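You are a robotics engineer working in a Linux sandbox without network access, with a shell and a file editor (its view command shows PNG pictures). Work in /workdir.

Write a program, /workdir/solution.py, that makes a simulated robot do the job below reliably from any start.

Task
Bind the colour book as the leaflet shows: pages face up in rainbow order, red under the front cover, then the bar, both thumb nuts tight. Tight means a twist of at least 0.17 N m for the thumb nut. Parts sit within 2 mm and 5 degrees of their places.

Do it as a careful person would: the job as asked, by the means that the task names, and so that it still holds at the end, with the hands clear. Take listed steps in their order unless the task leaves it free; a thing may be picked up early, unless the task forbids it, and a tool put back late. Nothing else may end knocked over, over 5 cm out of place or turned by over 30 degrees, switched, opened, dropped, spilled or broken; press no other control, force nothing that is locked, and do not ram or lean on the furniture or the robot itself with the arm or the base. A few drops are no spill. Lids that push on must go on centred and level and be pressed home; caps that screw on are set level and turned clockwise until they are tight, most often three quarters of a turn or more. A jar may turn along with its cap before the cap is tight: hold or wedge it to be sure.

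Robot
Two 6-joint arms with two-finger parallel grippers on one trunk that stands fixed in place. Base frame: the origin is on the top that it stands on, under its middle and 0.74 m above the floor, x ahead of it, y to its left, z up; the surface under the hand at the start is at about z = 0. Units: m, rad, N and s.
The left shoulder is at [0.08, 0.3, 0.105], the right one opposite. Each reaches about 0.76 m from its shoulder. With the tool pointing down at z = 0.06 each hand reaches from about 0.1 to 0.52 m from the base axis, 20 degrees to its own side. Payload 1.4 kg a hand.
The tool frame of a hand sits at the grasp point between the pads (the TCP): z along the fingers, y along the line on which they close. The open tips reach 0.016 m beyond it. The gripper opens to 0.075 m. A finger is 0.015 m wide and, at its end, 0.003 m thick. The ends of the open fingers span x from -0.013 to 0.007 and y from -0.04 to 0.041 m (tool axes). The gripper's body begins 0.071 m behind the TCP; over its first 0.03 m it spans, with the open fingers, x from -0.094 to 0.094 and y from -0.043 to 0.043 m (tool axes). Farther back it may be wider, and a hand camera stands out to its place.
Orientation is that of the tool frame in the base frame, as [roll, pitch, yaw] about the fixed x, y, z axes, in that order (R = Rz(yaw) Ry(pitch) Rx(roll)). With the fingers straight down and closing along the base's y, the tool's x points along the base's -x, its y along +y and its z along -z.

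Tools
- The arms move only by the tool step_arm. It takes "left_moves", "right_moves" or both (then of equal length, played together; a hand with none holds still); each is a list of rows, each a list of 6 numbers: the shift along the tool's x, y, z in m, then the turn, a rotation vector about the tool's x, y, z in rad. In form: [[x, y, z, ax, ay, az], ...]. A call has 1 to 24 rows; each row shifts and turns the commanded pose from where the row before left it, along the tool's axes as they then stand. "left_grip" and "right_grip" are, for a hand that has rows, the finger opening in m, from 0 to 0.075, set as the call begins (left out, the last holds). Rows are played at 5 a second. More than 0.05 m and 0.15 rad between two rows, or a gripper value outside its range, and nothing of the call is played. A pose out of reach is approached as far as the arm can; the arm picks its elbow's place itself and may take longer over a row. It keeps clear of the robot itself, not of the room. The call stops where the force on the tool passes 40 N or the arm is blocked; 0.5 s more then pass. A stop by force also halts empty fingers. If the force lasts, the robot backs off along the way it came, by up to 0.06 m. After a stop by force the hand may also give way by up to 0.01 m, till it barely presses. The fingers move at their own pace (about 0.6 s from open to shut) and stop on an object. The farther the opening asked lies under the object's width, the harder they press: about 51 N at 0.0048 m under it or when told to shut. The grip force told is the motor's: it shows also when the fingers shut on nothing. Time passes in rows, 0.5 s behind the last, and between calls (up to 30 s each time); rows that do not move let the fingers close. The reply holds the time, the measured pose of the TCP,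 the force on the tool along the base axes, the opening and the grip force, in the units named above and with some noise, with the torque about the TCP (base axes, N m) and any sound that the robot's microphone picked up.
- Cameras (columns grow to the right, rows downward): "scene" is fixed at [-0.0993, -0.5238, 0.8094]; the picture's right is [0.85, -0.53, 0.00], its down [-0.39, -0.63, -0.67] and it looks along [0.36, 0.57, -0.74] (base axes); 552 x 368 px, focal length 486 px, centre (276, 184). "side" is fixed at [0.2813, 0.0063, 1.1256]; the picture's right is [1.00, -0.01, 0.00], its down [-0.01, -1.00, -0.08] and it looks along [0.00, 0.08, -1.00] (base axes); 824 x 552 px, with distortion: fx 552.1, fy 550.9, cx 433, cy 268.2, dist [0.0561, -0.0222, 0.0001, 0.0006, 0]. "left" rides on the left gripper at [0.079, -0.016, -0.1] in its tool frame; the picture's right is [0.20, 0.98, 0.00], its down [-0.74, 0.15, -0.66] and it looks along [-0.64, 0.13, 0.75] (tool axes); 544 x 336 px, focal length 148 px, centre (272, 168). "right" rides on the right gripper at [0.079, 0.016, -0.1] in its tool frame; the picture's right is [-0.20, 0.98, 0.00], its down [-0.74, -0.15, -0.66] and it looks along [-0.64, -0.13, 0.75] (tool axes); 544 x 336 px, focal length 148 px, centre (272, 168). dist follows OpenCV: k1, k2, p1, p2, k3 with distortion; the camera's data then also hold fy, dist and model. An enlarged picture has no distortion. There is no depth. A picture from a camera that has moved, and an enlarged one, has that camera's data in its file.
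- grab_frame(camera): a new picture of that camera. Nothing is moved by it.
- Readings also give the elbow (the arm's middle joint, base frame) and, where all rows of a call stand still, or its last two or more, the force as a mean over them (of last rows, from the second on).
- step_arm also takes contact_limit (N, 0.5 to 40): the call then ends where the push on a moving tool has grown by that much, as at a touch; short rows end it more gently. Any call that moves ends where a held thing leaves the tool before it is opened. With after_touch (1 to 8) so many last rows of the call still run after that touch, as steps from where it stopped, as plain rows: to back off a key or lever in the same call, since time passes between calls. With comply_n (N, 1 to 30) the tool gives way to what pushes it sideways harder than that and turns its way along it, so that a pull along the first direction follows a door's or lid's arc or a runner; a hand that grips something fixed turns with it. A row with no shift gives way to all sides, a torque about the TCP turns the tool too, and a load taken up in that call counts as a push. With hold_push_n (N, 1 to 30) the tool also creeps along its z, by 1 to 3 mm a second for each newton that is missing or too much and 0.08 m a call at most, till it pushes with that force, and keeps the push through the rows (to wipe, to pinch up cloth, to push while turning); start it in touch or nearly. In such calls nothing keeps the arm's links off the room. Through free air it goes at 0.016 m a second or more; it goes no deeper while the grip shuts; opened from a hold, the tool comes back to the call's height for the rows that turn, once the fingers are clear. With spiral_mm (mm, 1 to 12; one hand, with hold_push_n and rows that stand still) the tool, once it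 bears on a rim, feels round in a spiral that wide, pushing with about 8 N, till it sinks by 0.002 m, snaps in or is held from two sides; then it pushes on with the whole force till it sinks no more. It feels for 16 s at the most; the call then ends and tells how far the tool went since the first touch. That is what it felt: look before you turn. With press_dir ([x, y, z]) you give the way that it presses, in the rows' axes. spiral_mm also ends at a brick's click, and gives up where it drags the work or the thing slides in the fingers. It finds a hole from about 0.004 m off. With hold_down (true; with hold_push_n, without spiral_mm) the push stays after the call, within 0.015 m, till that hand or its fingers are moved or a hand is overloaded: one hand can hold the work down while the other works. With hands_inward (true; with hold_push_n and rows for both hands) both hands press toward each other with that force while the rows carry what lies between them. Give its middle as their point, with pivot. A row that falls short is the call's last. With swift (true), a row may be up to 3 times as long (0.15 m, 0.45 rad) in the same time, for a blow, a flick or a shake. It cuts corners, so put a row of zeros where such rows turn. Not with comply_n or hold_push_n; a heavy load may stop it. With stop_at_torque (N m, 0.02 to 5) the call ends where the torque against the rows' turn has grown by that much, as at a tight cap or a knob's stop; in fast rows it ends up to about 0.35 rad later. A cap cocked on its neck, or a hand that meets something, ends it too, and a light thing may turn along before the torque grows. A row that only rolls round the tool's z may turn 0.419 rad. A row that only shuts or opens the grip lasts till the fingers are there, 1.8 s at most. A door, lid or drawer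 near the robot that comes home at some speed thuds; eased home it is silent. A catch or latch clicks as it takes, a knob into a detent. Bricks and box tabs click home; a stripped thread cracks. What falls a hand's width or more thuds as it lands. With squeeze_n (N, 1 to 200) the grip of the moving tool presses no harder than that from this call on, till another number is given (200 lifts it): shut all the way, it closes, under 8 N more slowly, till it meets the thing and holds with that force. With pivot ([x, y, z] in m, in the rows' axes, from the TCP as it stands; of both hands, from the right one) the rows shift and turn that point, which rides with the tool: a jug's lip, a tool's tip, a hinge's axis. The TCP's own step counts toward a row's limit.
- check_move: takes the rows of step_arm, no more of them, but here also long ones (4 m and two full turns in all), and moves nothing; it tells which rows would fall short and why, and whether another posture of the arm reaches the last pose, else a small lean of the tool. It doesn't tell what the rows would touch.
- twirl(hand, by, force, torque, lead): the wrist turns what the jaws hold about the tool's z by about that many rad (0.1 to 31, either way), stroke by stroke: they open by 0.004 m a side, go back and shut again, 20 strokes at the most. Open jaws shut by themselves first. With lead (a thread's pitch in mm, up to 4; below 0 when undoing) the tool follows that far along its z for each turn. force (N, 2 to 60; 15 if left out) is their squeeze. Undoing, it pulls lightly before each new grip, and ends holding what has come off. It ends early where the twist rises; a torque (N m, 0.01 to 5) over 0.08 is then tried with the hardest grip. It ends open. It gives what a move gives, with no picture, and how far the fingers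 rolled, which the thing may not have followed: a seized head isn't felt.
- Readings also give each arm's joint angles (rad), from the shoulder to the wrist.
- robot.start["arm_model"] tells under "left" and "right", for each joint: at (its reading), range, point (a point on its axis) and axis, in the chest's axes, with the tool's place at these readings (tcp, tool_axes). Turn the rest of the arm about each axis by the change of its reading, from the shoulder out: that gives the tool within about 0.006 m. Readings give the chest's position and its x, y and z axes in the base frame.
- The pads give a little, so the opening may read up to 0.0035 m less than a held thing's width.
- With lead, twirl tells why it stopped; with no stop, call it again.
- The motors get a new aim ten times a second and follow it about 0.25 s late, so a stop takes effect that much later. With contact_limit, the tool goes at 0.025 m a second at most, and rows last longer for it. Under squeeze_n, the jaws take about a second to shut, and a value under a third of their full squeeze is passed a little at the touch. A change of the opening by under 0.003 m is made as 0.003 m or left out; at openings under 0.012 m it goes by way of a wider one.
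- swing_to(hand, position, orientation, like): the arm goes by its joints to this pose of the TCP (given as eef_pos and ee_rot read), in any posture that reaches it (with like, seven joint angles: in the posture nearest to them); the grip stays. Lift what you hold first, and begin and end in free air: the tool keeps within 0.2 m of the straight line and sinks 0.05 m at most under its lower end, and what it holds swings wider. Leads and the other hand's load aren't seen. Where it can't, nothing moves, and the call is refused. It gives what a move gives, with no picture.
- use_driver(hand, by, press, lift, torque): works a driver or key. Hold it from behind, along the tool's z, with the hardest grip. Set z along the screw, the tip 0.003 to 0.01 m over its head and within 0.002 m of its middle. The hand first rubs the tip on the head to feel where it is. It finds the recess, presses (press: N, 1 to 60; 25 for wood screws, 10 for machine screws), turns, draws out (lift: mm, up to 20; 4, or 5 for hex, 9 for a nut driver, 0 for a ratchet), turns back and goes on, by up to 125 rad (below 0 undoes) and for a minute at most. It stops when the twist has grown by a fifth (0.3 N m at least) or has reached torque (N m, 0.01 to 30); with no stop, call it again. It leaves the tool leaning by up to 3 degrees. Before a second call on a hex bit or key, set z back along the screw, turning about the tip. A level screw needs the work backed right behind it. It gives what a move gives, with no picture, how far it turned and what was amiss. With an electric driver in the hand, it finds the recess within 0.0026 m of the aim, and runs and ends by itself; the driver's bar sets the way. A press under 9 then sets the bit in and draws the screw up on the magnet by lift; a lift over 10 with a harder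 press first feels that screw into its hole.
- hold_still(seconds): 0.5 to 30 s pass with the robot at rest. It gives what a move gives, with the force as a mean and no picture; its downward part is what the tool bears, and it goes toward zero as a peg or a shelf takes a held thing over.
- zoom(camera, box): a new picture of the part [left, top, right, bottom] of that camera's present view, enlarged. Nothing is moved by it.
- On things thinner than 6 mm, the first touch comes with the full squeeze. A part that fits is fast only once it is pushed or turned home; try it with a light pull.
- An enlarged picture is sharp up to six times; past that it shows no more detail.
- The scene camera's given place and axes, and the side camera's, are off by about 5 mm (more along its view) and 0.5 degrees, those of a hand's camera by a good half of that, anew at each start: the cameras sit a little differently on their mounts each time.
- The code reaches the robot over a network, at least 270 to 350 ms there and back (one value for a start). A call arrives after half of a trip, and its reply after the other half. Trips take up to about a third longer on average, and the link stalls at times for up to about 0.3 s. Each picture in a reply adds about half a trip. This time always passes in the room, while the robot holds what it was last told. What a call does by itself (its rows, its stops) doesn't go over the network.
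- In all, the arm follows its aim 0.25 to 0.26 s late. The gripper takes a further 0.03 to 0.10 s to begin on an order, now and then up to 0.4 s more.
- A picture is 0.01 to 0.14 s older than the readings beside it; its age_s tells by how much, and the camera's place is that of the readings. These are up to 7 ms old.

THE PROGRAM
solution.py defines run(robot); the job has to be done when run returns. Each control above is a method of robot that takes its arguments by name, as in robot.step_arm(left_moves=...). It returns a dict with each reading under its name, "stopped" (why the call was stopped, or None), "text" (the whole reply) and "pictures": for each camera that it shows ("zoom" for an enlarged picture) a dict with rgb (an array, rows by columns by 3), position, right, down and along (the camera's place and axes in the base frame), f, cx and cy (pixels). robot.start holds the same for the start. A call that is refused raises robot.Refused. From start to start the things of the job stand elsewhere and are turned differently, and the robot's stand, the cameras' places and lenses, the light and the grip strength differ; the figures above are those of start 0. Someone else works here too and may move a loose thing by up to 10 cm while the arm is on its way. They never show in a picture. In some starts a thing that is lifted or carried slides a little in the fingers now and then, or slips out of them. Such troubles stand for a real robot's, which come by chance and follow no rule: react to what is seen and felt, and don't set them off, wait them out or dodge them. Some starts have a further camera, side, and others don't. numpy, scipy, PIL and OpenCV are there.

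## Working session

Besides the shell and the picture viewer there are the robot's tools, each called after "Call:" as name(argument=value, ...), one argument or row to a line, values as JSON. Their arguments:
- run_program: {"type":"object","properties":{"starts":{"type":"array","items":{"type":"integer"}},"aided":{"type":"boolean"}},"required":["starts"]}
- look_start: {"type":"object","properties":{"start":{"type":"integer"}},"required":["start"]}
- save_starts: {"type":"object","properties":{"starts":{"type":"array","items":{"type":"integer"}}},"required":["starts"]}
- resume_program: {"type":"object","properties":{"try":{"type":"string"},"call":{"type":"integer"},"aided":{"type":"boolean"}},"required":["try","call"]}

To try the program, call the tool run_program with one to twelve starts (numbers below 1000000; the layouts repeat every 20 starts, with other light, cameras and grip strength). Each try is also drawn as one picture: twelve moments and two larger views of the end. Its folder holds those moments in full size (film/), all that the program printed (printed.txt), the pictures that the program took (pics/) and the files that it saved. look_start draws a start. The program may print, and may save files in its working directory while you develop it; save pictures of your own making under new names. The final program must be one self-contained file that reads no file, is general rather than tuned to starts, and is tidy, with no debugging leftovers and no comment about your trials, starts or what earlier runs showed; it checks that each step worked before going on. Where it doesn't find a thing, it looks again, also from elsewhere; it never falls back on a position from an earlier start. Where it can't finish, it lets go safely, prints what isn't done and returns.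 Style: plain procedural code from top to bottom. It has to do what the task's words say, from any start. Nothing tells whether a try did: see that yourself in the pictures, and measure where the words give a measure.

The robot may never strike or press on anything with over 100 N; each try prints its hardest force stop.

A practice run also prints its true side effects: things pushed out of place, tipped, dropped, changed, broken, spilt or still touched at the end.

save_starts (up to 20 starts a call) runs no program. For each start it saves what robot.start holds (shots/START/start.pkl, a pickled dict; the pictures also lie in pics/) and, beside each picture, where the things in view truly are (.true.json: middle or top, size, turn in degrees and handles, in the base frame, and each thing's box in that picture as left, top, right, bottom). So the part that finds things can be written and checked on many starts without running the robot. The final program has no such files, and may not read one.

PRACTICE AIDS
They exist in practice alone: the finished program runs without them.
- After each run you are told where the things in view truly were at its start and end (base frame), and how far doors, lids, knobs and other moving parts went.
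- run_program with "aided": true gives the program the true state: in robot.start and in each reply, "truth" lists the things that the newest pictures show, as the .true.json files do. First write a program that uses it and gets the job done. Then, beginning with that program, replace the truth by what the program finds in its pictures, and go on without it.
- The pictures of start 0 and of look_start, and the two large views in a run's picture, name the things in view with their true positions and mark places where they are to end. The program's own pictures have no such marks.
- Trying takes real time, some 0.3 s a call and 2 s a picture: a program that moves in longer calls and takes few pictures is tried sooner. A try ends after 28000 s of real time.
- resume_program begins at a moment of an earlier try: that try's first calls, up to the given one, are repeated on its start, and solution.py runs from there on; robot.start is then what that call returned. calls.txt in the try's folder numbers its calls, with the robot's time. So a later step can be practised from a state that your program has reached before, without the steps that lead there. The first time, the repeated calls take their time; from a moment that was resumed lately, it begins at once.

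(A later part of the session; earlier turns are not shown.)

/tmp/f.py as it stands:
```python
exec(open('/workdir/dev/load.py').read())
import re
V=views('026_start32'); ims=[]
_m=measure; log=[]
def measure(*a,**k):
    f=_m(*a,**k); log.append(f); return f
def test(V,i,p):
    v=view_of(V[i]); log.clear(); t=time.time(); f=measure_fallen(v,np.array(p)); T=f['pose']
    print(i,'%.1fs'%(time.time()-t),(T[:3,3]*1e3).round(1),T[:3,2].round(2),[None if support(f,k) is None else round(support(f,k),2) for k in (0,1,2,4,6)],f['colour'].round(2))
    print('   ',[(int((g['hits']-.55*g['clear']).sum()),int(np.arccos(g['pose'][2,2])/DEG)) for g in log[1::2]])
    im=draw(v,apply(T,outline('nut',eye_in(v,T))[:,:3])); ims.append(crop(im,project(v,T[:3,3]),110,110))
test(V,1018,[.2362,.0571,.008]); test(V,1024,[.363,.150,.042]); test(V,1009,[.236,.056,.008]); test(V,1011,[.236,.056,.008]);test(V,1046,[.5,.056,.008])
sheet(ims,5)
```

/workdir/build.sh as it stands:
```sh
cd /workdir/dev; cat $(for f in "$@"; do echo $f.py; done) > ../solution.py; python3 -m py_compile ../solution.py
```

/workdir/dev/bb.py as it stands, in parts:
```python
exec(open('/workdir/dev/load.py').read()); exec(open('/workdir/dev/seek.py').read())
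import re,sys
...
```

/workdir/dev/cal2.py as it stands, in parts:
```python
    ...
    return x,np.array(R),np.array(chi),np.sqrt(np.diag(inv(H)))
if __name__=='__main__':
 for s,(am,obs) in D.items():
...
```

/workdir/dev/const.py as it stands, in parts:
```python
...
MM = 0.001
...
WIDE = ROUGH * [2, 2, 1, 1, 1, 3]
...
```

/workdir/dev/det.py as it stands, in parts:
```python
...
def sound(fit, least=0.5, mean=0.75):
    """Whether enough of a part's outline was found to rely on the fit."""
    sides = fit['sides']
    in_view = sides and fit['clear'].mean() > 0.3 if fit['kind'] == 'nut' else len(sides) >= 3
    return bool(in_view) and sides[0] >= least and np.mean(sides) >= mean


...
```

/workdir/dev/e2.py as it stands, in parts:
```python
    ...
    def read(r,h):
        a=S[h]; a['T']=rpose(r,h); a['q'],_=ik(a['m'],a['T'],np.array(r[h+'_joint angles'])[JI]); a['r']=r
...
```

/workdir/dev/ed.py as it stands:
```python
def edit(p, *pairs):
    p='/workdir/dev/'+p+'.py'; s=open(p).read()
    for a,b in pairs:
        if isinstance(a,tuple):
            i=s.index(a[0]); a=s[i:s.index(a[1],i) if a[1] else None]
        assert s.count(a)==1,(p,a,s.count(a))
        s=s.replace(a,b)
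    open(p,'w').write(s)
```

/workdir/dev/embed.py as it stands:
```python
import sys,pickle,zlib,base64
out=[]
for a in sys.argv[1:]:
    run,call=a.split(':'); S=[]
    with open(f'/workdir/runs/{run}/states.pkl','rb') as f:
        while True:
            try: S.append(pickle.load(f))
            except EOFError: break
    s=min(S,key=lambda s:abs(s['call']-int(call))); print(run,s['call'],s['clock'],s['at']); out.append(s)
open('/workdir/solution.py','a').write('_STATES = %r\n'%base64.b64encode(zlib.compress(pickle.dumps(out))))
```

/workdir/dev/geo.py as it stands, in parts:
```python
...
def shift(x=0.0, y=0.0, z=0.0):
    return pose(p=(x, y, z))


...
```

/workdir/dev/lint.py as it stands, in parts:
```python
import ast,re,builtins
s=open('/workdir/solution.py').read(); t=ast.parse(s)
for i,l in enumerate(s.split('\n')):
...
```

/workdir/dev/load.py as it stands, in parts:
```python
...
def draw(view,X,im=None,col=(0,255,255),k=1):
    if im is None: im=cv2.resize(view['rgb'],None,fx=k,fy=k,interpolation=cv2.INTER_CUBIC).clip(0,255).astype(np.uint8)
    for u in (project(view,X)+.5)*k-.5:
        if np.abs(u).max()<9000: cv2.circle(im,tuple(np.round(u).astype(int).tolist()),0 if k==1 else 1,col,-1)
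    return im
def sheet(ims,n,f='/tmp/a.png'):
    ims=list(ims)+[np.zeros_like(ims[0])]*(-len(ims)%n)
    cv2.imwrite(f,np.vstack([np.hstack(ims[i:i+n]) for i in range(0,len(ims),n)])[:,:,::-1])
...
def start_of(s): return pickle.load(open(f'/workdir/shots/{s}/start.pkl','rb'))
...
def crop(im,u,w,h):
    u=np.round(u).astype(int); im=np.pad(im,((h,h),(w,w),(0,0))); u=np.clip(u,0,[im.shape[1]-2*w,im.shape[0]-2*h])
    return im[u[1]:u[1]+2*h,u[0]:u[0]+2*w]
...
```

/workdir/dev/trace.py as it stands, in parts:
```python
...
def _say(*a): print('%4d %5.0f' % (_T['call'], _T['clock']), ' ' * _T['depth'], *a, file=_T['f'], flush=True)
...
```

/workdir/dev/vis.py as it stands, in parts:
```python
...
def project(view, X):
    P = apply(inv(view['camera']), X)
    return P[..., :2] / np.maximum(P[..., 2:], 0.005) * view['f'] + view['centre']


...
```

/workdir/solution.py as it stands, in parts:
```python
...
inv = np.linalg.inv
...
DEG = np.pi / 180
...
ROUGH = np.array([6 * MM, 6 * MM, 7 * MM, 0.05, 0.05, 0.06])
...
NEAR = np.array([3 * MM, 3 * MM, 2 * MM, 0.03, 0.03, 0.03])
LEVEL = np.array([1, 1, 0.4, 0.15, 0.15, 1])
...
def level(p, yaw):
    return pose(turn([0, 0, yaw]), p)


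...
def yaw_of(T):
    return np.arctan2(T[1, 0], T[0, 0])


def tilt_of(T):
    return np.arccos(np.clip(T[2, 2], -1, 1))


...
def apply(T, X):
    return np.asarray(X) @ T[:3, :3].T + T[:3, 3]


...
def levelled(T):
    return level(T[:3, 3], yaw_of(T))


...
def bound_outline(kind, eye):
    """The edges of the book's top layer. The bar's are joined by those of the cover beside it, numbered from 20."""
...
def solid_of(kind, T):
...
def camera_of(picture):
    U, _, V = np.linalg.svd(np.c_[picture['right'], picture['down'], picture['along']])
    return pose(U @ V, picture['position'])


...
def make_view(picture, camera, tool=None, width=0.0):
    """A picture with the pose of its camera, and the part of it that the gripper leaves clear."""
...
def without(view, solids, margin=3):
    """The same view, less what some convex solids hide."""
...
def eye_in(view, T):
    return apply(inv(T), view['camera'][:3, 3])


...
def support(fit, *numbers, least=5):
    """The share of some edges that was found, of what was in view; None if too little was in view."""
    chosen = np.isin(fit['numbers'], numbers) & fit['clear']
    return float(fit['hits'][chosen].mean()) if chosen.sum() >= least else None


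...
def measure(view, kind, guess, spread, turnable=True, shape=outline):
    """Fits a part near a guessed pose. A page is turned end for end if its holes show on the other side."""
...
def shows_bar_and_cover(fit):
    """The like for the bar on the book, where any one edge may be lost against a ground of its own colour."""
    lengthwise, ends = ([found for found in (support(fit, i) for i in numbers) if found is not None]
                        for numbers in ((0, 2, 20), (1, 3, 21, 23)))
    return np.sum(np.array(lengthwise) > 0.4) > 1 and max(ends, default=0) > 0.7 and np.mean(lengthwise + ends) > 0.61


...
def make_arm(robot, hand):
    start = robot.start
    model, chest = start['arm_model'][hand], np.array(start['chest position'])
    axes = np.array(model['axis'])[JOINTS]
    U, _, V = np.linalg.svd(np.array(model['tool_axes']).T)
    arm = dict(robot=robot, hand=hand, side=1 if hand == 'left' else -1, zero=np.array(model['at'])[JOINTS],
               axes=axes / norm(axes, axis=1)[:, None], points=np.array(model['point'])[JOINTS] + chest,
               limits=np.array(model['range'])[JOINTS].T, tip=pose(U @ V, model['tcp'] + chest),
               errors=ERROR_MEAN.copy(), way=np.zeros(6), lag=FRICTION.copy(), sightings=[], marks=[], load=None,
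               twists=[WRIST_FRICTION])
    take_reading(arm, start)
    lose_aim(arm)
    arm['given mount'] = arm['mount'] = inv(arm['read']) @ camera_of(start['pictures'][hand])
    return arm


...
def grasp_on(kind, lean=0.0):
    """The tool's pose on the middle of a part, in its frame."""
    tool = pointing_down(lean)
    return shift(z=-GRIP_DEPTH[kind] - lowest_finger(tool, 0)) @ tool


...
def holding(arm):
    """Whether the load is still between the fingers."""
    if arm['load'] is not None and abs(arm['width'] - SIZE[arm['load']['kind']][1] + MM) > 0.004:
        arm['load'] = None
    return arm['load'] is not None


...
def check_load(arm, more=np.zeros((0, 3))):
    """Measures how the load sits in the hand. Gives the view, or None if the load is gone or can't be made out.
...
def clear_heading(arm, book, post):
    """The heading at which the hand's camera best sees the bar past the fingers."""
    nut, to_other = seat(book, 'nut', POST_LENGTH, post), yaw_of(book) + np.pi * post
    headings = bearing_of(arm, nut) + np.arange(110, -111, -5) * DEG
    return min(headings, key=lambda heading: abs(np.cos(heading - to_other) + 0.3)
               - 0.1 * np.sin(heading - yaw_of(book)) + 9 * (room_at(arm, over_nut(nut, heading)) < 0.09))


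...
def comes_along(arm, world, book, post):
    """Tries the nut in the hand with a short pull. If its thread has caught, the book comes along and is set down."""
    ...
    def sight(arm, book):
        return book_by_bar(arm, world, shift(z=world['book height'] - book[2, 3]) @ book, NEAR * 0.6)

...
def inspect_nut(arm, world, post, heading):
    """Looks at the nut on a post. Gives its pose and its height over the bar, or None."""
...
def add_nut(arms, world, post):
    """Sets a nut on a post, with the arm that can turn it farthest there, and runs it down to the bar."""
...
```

View /tmp/a.png

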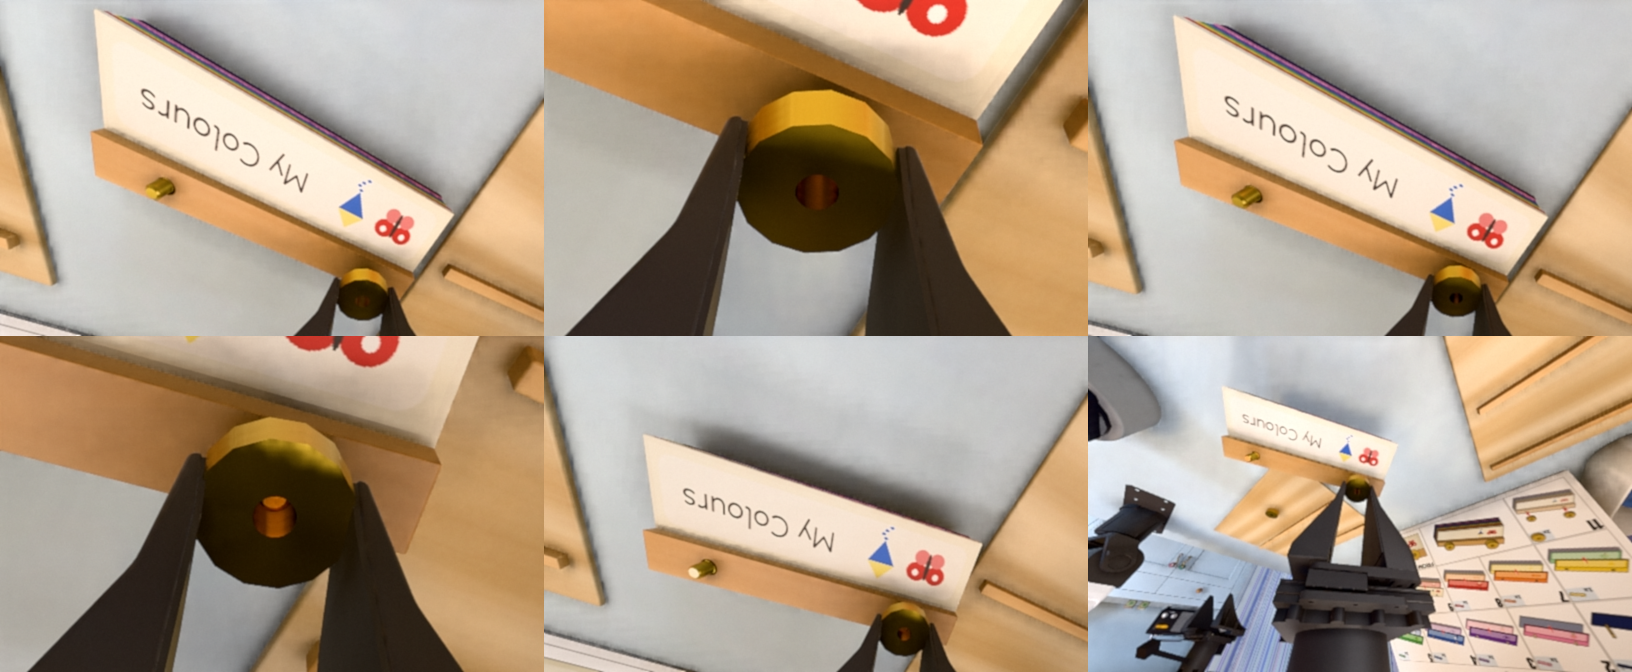

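```bash
cd /workdir; cat > /tmp/r.py <<'E'
import json,pickle
exec(open('/workdir/dev/load.py').read())
exec(open('/workdir/solution.py').read())
class R: start=start_of(11)
arm=make_arm(R,'left')
def V(n,run='055_start211'):
    f=glob.glob(f'/workdir/runs/{run}/pics/{n}_*.png')[0]
    p=json.load(open(f[:-3]+'json')); p['rgb']=cv2.imread(f)[:,:,::-1]
    cam=camera_of(p); tool=cam@inv(arm['given mount'])
    v=make_view(p,cam,tool,0.023)
    return without(v,[solid_of('nut',tool@inv(grasp_on('nut')))],2)
def rep(fit): return dict(p=(fit['pose'][:3,3]*1e3).round(1),yaw=round(yaw_of(fit['pose'])/DEG,1),tilt=round(tilt_of(fit['pose'])/DEG,2),s={i:None if support(fit,i) is None else round(support(fit,i),2) for i in (0,2,20,1,3,21,23)},ok=shows_bar_and_cover(fit))
if __name__=='__main__':
  ims=[]
  g=level([0.310,0.21,0.038],-91*DEG)
  for n in (613,615,617,621):
    v=V(n)
    f=measure(v,'bar',g,ROUGH,turnable=False,shape=bound_outline); print(n,'free',rep(f))
    if n<621: g=levelled(f['pose'])
    ims.append(draw(v,apply(f['pose'],bound_outline('bar',eye_in(v,f['pose']))[:,:3])))
    for sp in (NEAR*.6*LEVEL,ROUGH*LEVEL):
        f=measure(v,'bar',g,sp,turnable=False,shape=bound_outline); print(n,'    ',rep(f))
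        ims.append(draw(v,apply(f['pose'],bound_outline('bar',eye_in(v,f['pose']))[:,:3])))
  sheet(ims[6:],3)
E
python3 /tmp/r.py
```

```text
613 free {'p': array([300.3, 206.4,  37. ]), 'yaw': np.float64(-92.0), 'tilt': np.float64(2.29), 's': {0: 0.97, 2: 0.98, 20: 0.0, 1: 0.99, 3: None, 21: 0.96, 23: 0.99}, 'ok': np.True_}
613      {'p': array([300.1, 205.5,  37.3]), 'yaw': np.float64(-91.4), 'tilt': np.float64(0.05), 's': {0: 0.97, 2: 0.87, 20: 0.31, 1: 0.99, 3: None, 21: 0.32, 23: 0.0}, 'ok': np.False_}
613      {'p': array([299.9, 205.8,  37.9]), 'yaw': np.float64(-91.4), 'tilt': np.float64(0.46), 's': {0: 0.97, 2: 0.8, 20: 0.36, 1: 0.99, 3: None, 21: 0.96, 23: 0.99}, 'ok': np.True_}
615 free {'p': array([300.7, 207.3,  37.1]), 'yaw': np.float64(-91.9), 'tilt': np.float64(1.95), 's': {0: 0.97, 2: 0.98, 20: 0.0, 1: 0.99, 3: 0.95, 21: 0.96, 23: 0.99}, 'ok': np.True_}
615      {'p': array([300.5, 206.4,  37.4]), 'yaw': np.float64(-91.2), 'tilt': np.float64(0.05), 's': {0: 0.97, 2: 0.91, 20: 0.26, 1: 0.99, 3: None, 21: 0.96, 23: 0.0}, 'ok': np.True_}
615      {'p': array([300.3, 206.6,  37.8]), 'yaw': np.float64(-91.2), 'tilt': np.float64(0.47), 's': {0: 0.97, 2: 0.84, 20: 0.31, 1: 0.99, 3: 0.76, 21: 0.96, 23: 0.99}, 'ok': np.True_}
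617 free {'p': array([300.3, 207.1,  37.9]), 'yaw': np.float64(-91.5), 'tilt': np.float64(1.47), 's': {0: 0.97, 2: 0.95, 20: 0.21, 1: 0.99, 3: None, 21: 0.96, 23: 0.99}, 'ok': np.True_}
617      {'p': array([300.2, 206.6,  37.9]), 'yaw': np.float64(-91.2), 'tilt': np.float64(0.05), 's': {0: 0.97, 2: 0.84, 20: 0.31, 1: 0.99, 3: None, 21: 0.8, 23: 0.33}, 'ok': np.True_}
617      {'p': array([300.1, 206.7,  38.3]), 'yaw': np.float64(-91.2), 'tilt': np.float64(0.49), 's': {0: 0.97, 2: 0.77, 20: 0.36, 1: 0.99, 3: None, 21: 0.96, 23: 0.99}, 'ok': np.True_}
621 free {'p': array([299.8, 207.3,  37.9]), 'yaw': np.float64(-90.5), 'tilt': np.float64(3.33), 's': {0: 0.98, 2: 0.91, 20: 0.31, 1: 0.99, 3: None, 21: 0.96, 23: 0.99}, 'ok': np.True_}
621      {'p': array([299.5, 207.1,  38.3]), 'yaw': np.float64(-90.2), 'tilt': np.float64(0.06), 's': {0: 0.98, 2: 0.72, 20: 0.42, 1: 0.66, 3: None, 21: 0.13, 23: 0.5}, 'ok': False}
621      {'p': array([299.2, 207.6,  39. ]), 'yaw': np.float64(-90.4), 'tilt': np.float64(0.26), 's': {0: 0.98, 2: 0.64, 20: 0.52, 1: 0.88, 3: None, 21: 0.03, 23: 0.83}, 'ok': np.True_}
```

View /tmp/a.png

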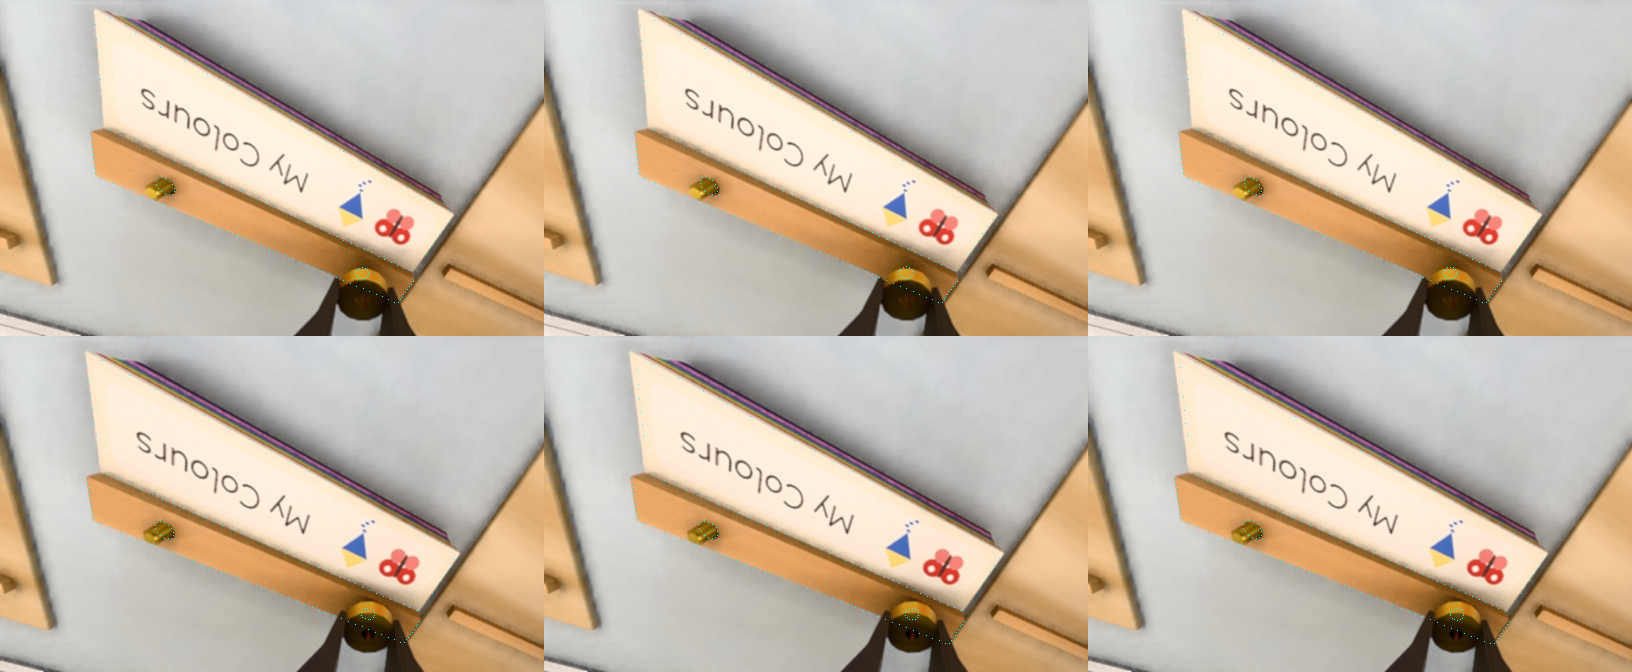

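```bash
cd /workdir; python3 - <<'E'
import glob,os,json,numpy as np
for s in (203,204,206,222,215):
    calls=[l.split() for l in open(f'runs/055_start{s}/calls.txt')]
    print(s,'grabs at',[(int(c[0]),int(float(c[1]))) for c in calls if len(c)>3 and c[3]=='grab_frame'][12:])
    ids=[c for c in calls if len(c)>3 and c[3] in('zoom','grab_frame')]
    pics=sorted(glob.glob(f'runs/055_start{s}/pics/*.png'),key=lambda f:int(os.path.basename(f).split('_')[0]))[4:]
    print('  ',len(ids),len(pics))
E
```

```text
203 grabs at [(425, 622), (578, 871), (591, 900)]
   369 369
204 grabs at [(673, 976), (687, 988)]
   490 490
206 grabs at [(98, 139), (110, 151), (729, 1030), (769, 1084), (787, 1099)]
   526 526
222 grabs at []
   434 434
215 grabs at []
   416 416
```

```bash
cd /workdir; cat > /tmp/tl.py <<'E'
import glob,os,json,sys,numpy as np,cv2
def timeline(s):
    calls=[l.split() for l in open(f'/workdir/runs/055_start{s}/calls.txt')]
    ids=[c for c in calls if len(c)>3 and c[3] in('zoom','grab_frame')]
    pics=sorted(glob.glob(f'/workdir/runs/055_start{s}/pics/*.png'),key=lambda f:int(os.path.basename(f).split('_')[0]))[4:]
    return [(int(c[0]),float(c[1]),p) for c,p in zip(ids,pics)]
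def sheet(rows,n=8,w=200):
    ims=[]
    for c,t,p in rows:
        im=cv2.resize(cv2.imread(p),(w,int(w*336/544)),interpolation=cv2.INTER_AREA); cv2.putText(im,'%d %ds'%(c,t),(2,12),0,.42,(255,0,0),1); ims.append(im)
    ims+=[ims[0]*0]*(-len(ims)%n)
    return np.vstack([np.hstack(ims[i:i+n]) for i in range(0,len(ims),n)])
if __name__=='__main__':
    out=[]
    for s in (204,222):
        T=timeline(s); rows=[min(T,key=lambda r:abs(r[1]-t)) for t in np.linspace(800,T[-1][1],40)]
        out.append(sheet(rows))
    cv2.imwrite('/tmp/a.png',np.vstack(out))
E
python3 /tmp/tl.py
```

```text
(no output)
```

View /tmp/a.png

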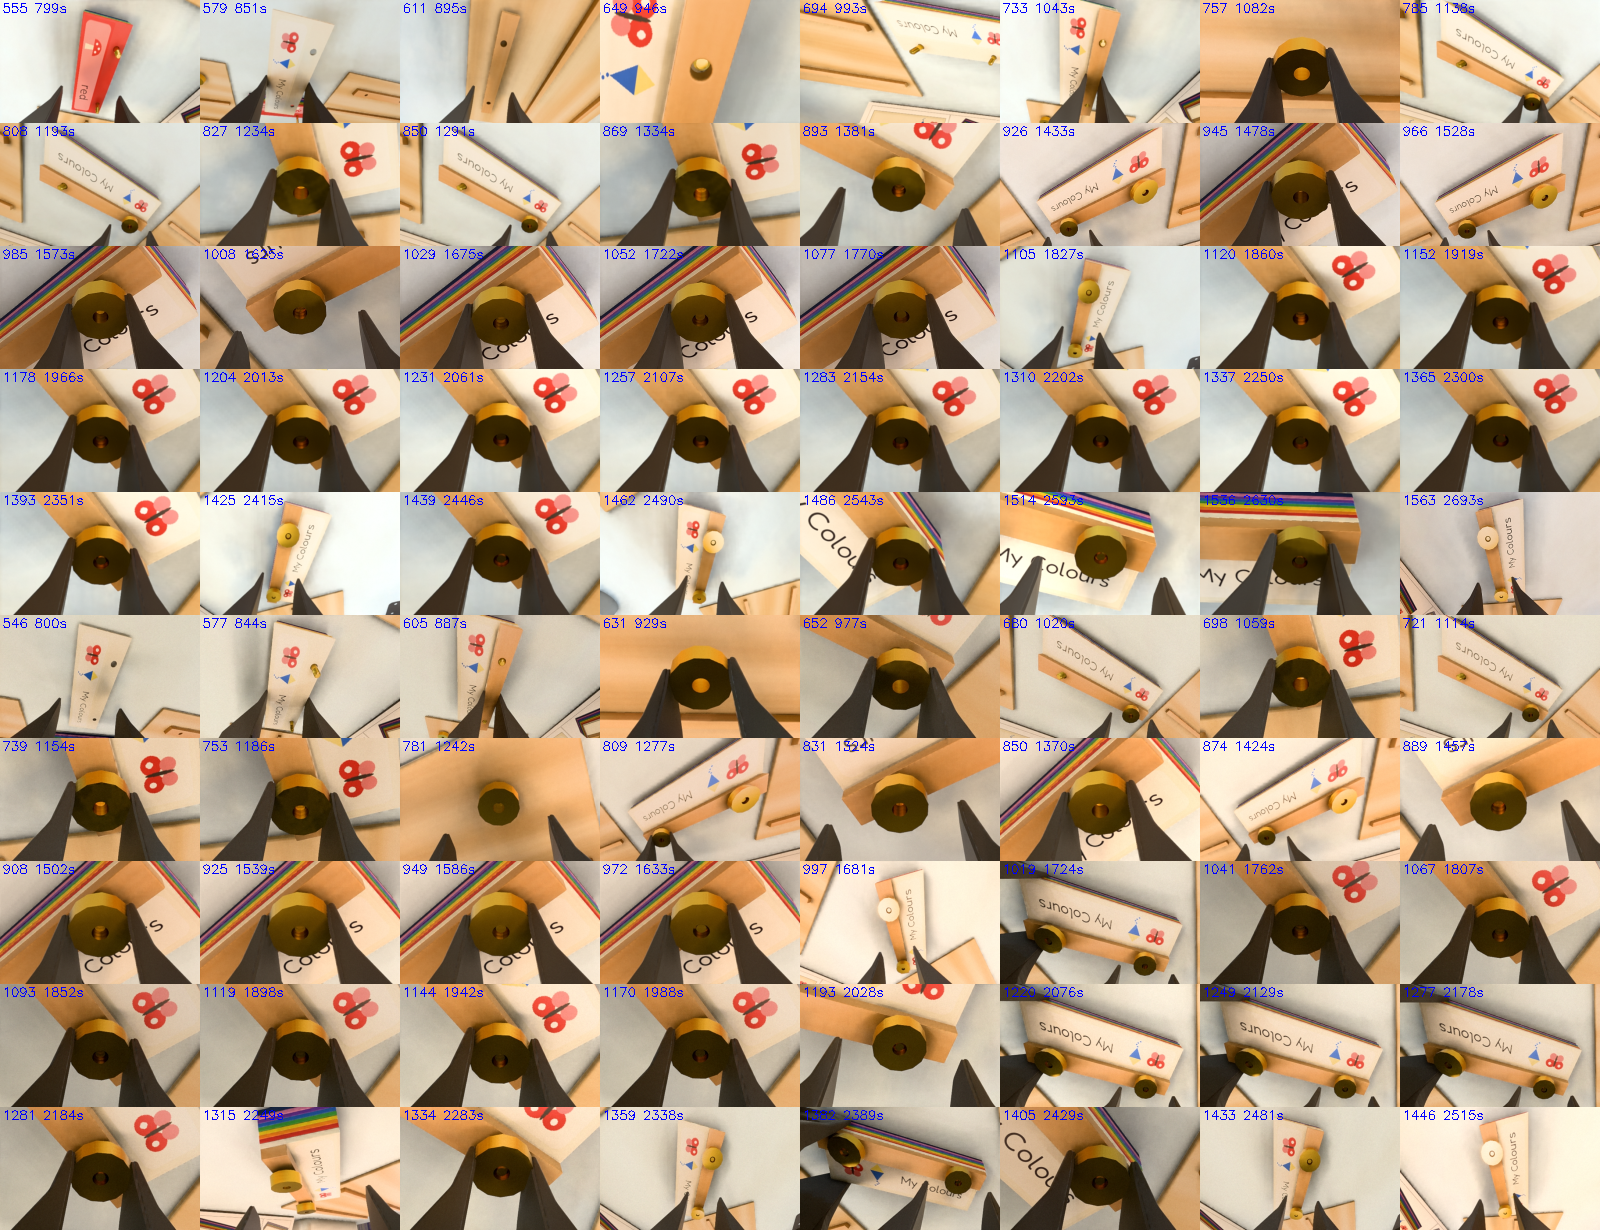

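```bash
cd /workdir; cat > /tmp/r2.py <<'E'
__name__='x'
exec(open('/tmp/tl.py').read()); tl_sheet=sheet
exec(open('/tmp/r.py').read())
def VV(f,w=0.05):
    p=json.load(open(f[:-3]+'json')); p['rgb']=cv2.imread(f)[:,:,::-1]
    cam=camera_of(p); return make_view(p,cam,cam@inv(arm['given mount']),w)
ims=[]
for s,a,b in ((204,1110,1445),(222,1015,1340)):
    T=[r for r in timeline(s) if a<=r[0]<=b]; out=[]; crops=[]
    for r1,r2 in zip(T,T[1:]):
        if r2[0]!=r1[0]+1: continue
        v1,v2=VV(r1[2]),VV(r2[2])
        tool=v1['tool']; g=level([*tool[:2,3],0.038],-126*DEG)@shift(0.048)
        f=measure(v1,'bar',g,WIDE,turnable=False,shape=bound_outline)
        f=measure(v1,'bar',f['pose'],NEAR,turnable=False,shape=bound_outline)
        n=measure(v2,'nut',f['pose']@shift(-0.048,0,0.013),np.array([.3*MM,.3*MM,2*MM,.01,.01,0]))
        out.append((r1[0],bool(shows_bar_and_cover(f) and sound(n)),round(float((inv(f['pose'])@n['pose'])[2,3]*1e3-12),1)))
        crops.append(crop(cv2.resize(v1['rgb'],None,fx=2,fy=2,interpolation=cv2.INTER_CUBIC).clip(0,255).astype(np.uint8),2*project(v1,apply(f['pose'],[[-.048,0,.006]]))[0],130,110))
    print(s,out); ims+=[crops[i] for i in (0,4,8,-1)]
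sheet(ims,4)
E
python3 /tmp/r2.py
```

```text
204 [(1115, True, 0.3), (1129, True, 0.1), (1147, True, -0.2), (1173, True, -0.3), (1199, True, -0.5), (1226, True, -0.7), (1252, True, -0.7), (1278, True, -1.0), (1304, True, -0.9), (1332, True, -1.0), (1360, True, -0.7), (1388, True, -0.5), (1435, True, -0.5)]
222 [(1019, True, 0.1), (1037, True, 1.1), (1063, True, -0.1), (1089, True, -0.4), (1115, True, -0.7), (1140, True, -0.6), (1166, True, -0.9), (1192, True, -0.9), (1220, True, -0.6), (1249, True, -0.4), (1277, True, -0.4), (1320, True, -0.3)]
```

View /tmp/a.png

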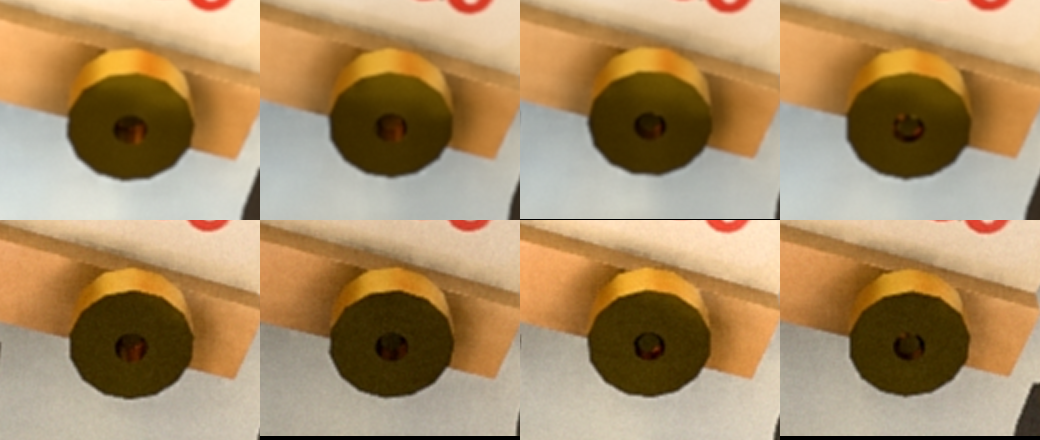

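```bash
cd /workdir; python3 - <<'E'
import sys; sys.path.insert(0,'dev')
from ed import edit
edit('const',("WIDE = ROUGH * [2, 2, 1, 1, 1, 3]\n","WIDE = ROUGH * [2, 2, 1, 1, 1, 3]\nTIPPED = ROUGH * [1, 1, 1, 7, 7, 1]\n"))
edit('nut',("shift(z=0.004) @ book, ROUGH)","shift(z=0.004) @ book, ROUGH, TIPPED)"),
("@ book, NEAR * 0.6)","@ book, NEAR * 0.6, ROUGH, TIPPED)"),
('''LEAD_IN + 0.002):
            return False
        book = check_load(arm) and sight(arm, book)
        if book is None:
            return False
''','''LEAD_IN + 0.002):
            break
        book = check_load(arm) and sight(arm, book)
        if book is None:
            break
'''),
('''1.5 * MM) / ray[2]
    return False
''','''1.5 * MM) / ray[2]
    return holding(arm) and comes_along(arm, world, world['book'], post)
'''))
E
cat > dev/x1.py <<'E'

def experiment(arms, world):
    g = globals(); low, bar = g['lower_shoulder'], g['book_by_bar']; flag = dict(n=0)
    def lower(arm, *a):
        r = low(arm, *a)
        if arm['load'] and arm['load']['kind'] == 'nut': flag['n'] += 1; flag['fail'] = flag['n'] == 1
        return r
    def blind(*a):
        if flag.pop('fail', False): _say('BLIND'); return None
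        return bar(*a)
    g['lower_shoulder'], g['book_by_bar'] = lower, blind
    g['run_down'] = lambda arm, world, post: inspect_nut(arm, world, post, clear_heading(arm, world['book'], post)) is not None
    print(add_nut(arms, world, 0)); flag['n'] = 0
    print(add_nut(arms, world, 1))
E
sh build.sh const geo vis det arm seek hand nut; python3 dev/lint.py; cp solution.py dev/sol_057.txt
cat > /tmp/r3.py <<'E'
__name__='x'
exec(open('/tmp/r.py').read())
g=level([0.3003,0.2071,0.038],-91.5*DEG)
for sp in (NEAR*.6,ROUGH,TIPPED): print(rep(measure(V(621),'bar',g,sp*LEVEL,turnable=False,shape=bound_outline)))
a,b=V(621),V(626); h=shift(z=-.005)@levelled(b['tool']@inv(a['tool'])@g); print(h[:3,3]*1e3)
for sp in (ROUGH,TIPPED): print(rep(measure(b,'bar',h,sp*LEVEL,turnable=False,shape=bound_outline)))
E
python3 /tmp/r3.py | sed 's/np.float64//g'; grep -h "STATE ('add_nut', 0)" runs/053_start91/trace.txt runs/054_start101/trace.txt
```

```text
unused ['run'] twice set()
run undefined {'refusal'}
2001 lines
{'p': array([299.4, 207.2,  38.4]), 'yaw': (-90.3), 'tilt': (0.06), 's': {0: 0.98, 2: 0.68, 20: 0.42, 1: 0.66, 3: None, 21: 0.13, 23: 0.66}, 'ok': False}
{'p': array([299.2, 207.6,  39. ]), 'yaw': (-90.4), 'tilt': (0.28), 's': {0: 0.98, 2: 0.64, 20: 0.52, 1: 0.88, 3: None, 21: 0.03, 23: 0.83}, 'ok': np.True_}
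{'p': array([299.8, 207.3,  37.9]), 'yaw': (-90.5), 'tilt': (3.39), 's': {0: 0.98, 2: 0.95, 20: 0.31, 1: 0.99, 3: None, 21: 0.96, 23: 0.99}, 'ok': np.True_}
[306.433 208.849  53.356]
{'p': array([316.7, 211.3,  55.2]), 'yaw': (-83.0), 'tilt': (0.09), 's': {0: 0.9, 2: 0.98, 20: 0.33, 1: 0.33, 3: None, 21: 0.01, 23: 0.47}, 'ok': False}
{'p': array([315.5, 210.3,  55.8]), 'yaw': (-81.7), 'tilt': (10.28), 's': {0: 0.93, 2: 0.98, 20: 0.99, 1: 0.99, 3: 0.87, 21: 0.95, 23: 0.99}, 'ok': np.True_}
 634   976  STATE ('add_nut', 0)
 594   877  STATE ('add_nut', 0)
```

```bash
cd /workdir; sh build.sh const geo vis det arm seek hand nut trace x1; python3 dev/embed.py 054_start101:594
```

```text
054_start101 594 877.1 ('add_nut', 0)
```

Call:
resume_program(
  try="054_start101",
  call=594,
)

```text
start 101: the program ran to its end; ended at 1011 s after 75 calls; force stops 0; side effects: none; picture: runs/056_start101/film.png
truly, at the start (base frame, m): back cover middle [0.35, 0.19, 0.024], turned -90.0 degrees; pink page middle [0.356, 0.425, 0.016], turned -6.0 degrees; purple page middle [0.39, -0.211, 0.016], turned 0.0 degrees; blue page middle [0.39, 0.041, 0.016], turned 0.0 degrees; green page middle [0.374, 0.592, 0.016], turned -6.0 degrees; yellow page middle [0.347, 0.341, 0.016], turned -6.0 degrees; orange page middle [0.39, -0.127, 0.016], turned 0.0 degrees; red page middle [0.365, 0.509, 0.016], turned -6.0 degrees; front cover middle [0.39, -0.043, 0.016], turned 0.0 degrees; binding bar middle [0.231, 0.43, 0.01], turned -96.0 degrees; thumb nut middle [0.265, 0.025, 0.012], turned 180.0 degrees; thumb nut middle [0.265, -0.045, 0.012], turned 180.0 degrees; left page board middle [0.321, 0.471, 0.007], turned -96.0 degrees; right page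 board middle [0.35, -0.085, 0.007], turned -90.0 degrees; colour book leaflet middle [0.598, 0.099, 0.133], turned -91.0 degrees; washing basket middle [0.608, 0.58, 0.03], turned -90.0 degrees
truly, at the end (base frame, m): back cover middle [0.333, 0.194, 0.024], turned -92.0 degrees; pink page middle [0.333, 0.194, 0.006], turned -92.0 degrees; purple page middle [0.333, 0.194, 0.009], turned -92.0 degrees; blue page middle [0.333, 0.194, 0.012], turned -92.0 degrees; green page middle [0.333, 0.195, 0.015], turned -92.0 degrees; yellow page middle [0.333, 0.195, 0.018], turned -92.0 degrees; orange page middle [0.333, 0.194, 0.021], turned -92.0 degrees; red page middle [0.333, 0.194, 0.024], turned -92.0 degrees; front cover middle [0.333, 0.195, 0.027], turned -92.0 degrees; binding bar middle [0.351, 0.194, 0.033], turned 88.0 degrees; thumb nut middle [0.353, 0.242, 0.049], turned 20.0 degrees; thumb nut middle [0.349, 0.146, 0.049], turned -162.0 degrees; right page board middle [0.35, -0.085, 0.007], turned -90.0 degrees; colour book leaflet middle [0.598, 0.099, 0.133], turned -91.0 degrees; left page board middle [0.321, 0.471, 0.007], turned -96.0 degrees
True
True
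```

```bash
cd /workdir; grep -A8 BLIND runs/056_start101/trace.txt | grep -v " measure " | tr -s ' ' | cut -c1-120; sh build.sh const geo vis det arm seek hand nut; cmp solution.py dev/sol_057.txt && python3 dev/lint.py; diff dev/sol_055.txt solution.py
```

```text
 614 910 BLIND
 615 913 move L (347.5 245.1 73.7 y-160.5 t179.3) = True (array([ 0.7, 0.6, -3.6, 3.5, -0.1, -1.1]), array([ 1.4, -0.2, 
 616 913 book_by_bar = (330.0 198.2 11.9 y-89.3 t0.0) M [ 0.5 -0.3 -4.5]
 617 916 move L (347.5 245.1 64.7 y-160.5 t179.3) = True (array([ 0.2, 0.1, -0.3, 3.4, 0.3, -0.1]), array([ 7.2, -0.4, 4
 617 916 comes_along = True 
 617 916 < set_on = True 
 619 922 move L (347.2 244.9 64.3 y152.8 t179.1) (346.8 245.1 64.3 y106.0 t179.1) (346.5 245.6 64.3 y59.2 t179.1) = True
 619 922 turn_nut = 0.0000 to 140 raw 0.11 w23.4 (346.2 244.7 62.0 y59.3 t179.0) 
--
 657 987 BLIND
 658 989 move L (350.0 148.6 71.5 y162.6 t178.8) = True (array([ 0.8, -0.5, -2.4, 0. , -1.6, 0.4]), array([-1.1, 0.5, -6
 659 989 book_by_bar = (333.3 195.3 9.2 y-89.4 t0.0) M [-2. 1.3 -1.6]
 660 992 move L (350.0 148.6 62.5 y162.6 t178.8) = True (array([ 0.4, -0.3, 0.5, 0.3, -1.4, 0.4]), array([ 4.2, -2.1, 4.
 660 992 comes_along = True 
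 660 992 < set_on = True 
 661 997 move L (349.8 147.7 63.1 y122.5 t178.9) (349.0 147.7 63.1 y82.4 t178.9) (348.4 148.2 63.1 y42.3 t178.9) = True 
 662 998 turn_nut = 0.0250 to 120 raw 0.13 w22.2 (346.3 146.8 61.1 y42.5 t179.5) 
unused ['run'] twice set()
run undefined {'refusal'}
2001 lines
74a75
> TIPPED = ROUGH * [1, 1, 1, 7, 7, 1]
1668c1669
<     seen = book_by_bar(arm, world, shift(z=0.004) @ book, ROUGH)
---
>     seen = book_by_bar(arm, world, shift(z=0.004) @ book, ROUGH, TIPPED)
1683c1684
<         return book_by_bar(arm, world, shift(z=world['book height'] - book[2, 3]) @ book, NEAR * 0.6)
---
>         return book_by_bar(arm, world, shift(z=world['book height'] - book[2, 3]) @ book, NEAR * 0.6, ROUGH, TIPPED)
1689c1690
<             return False
---
>             break
1692c1693
<             return False
---
>             break
1700c1701
<     return False
---
>     return holding(arm) and comes_along(arm, world, world['book'], post)
```

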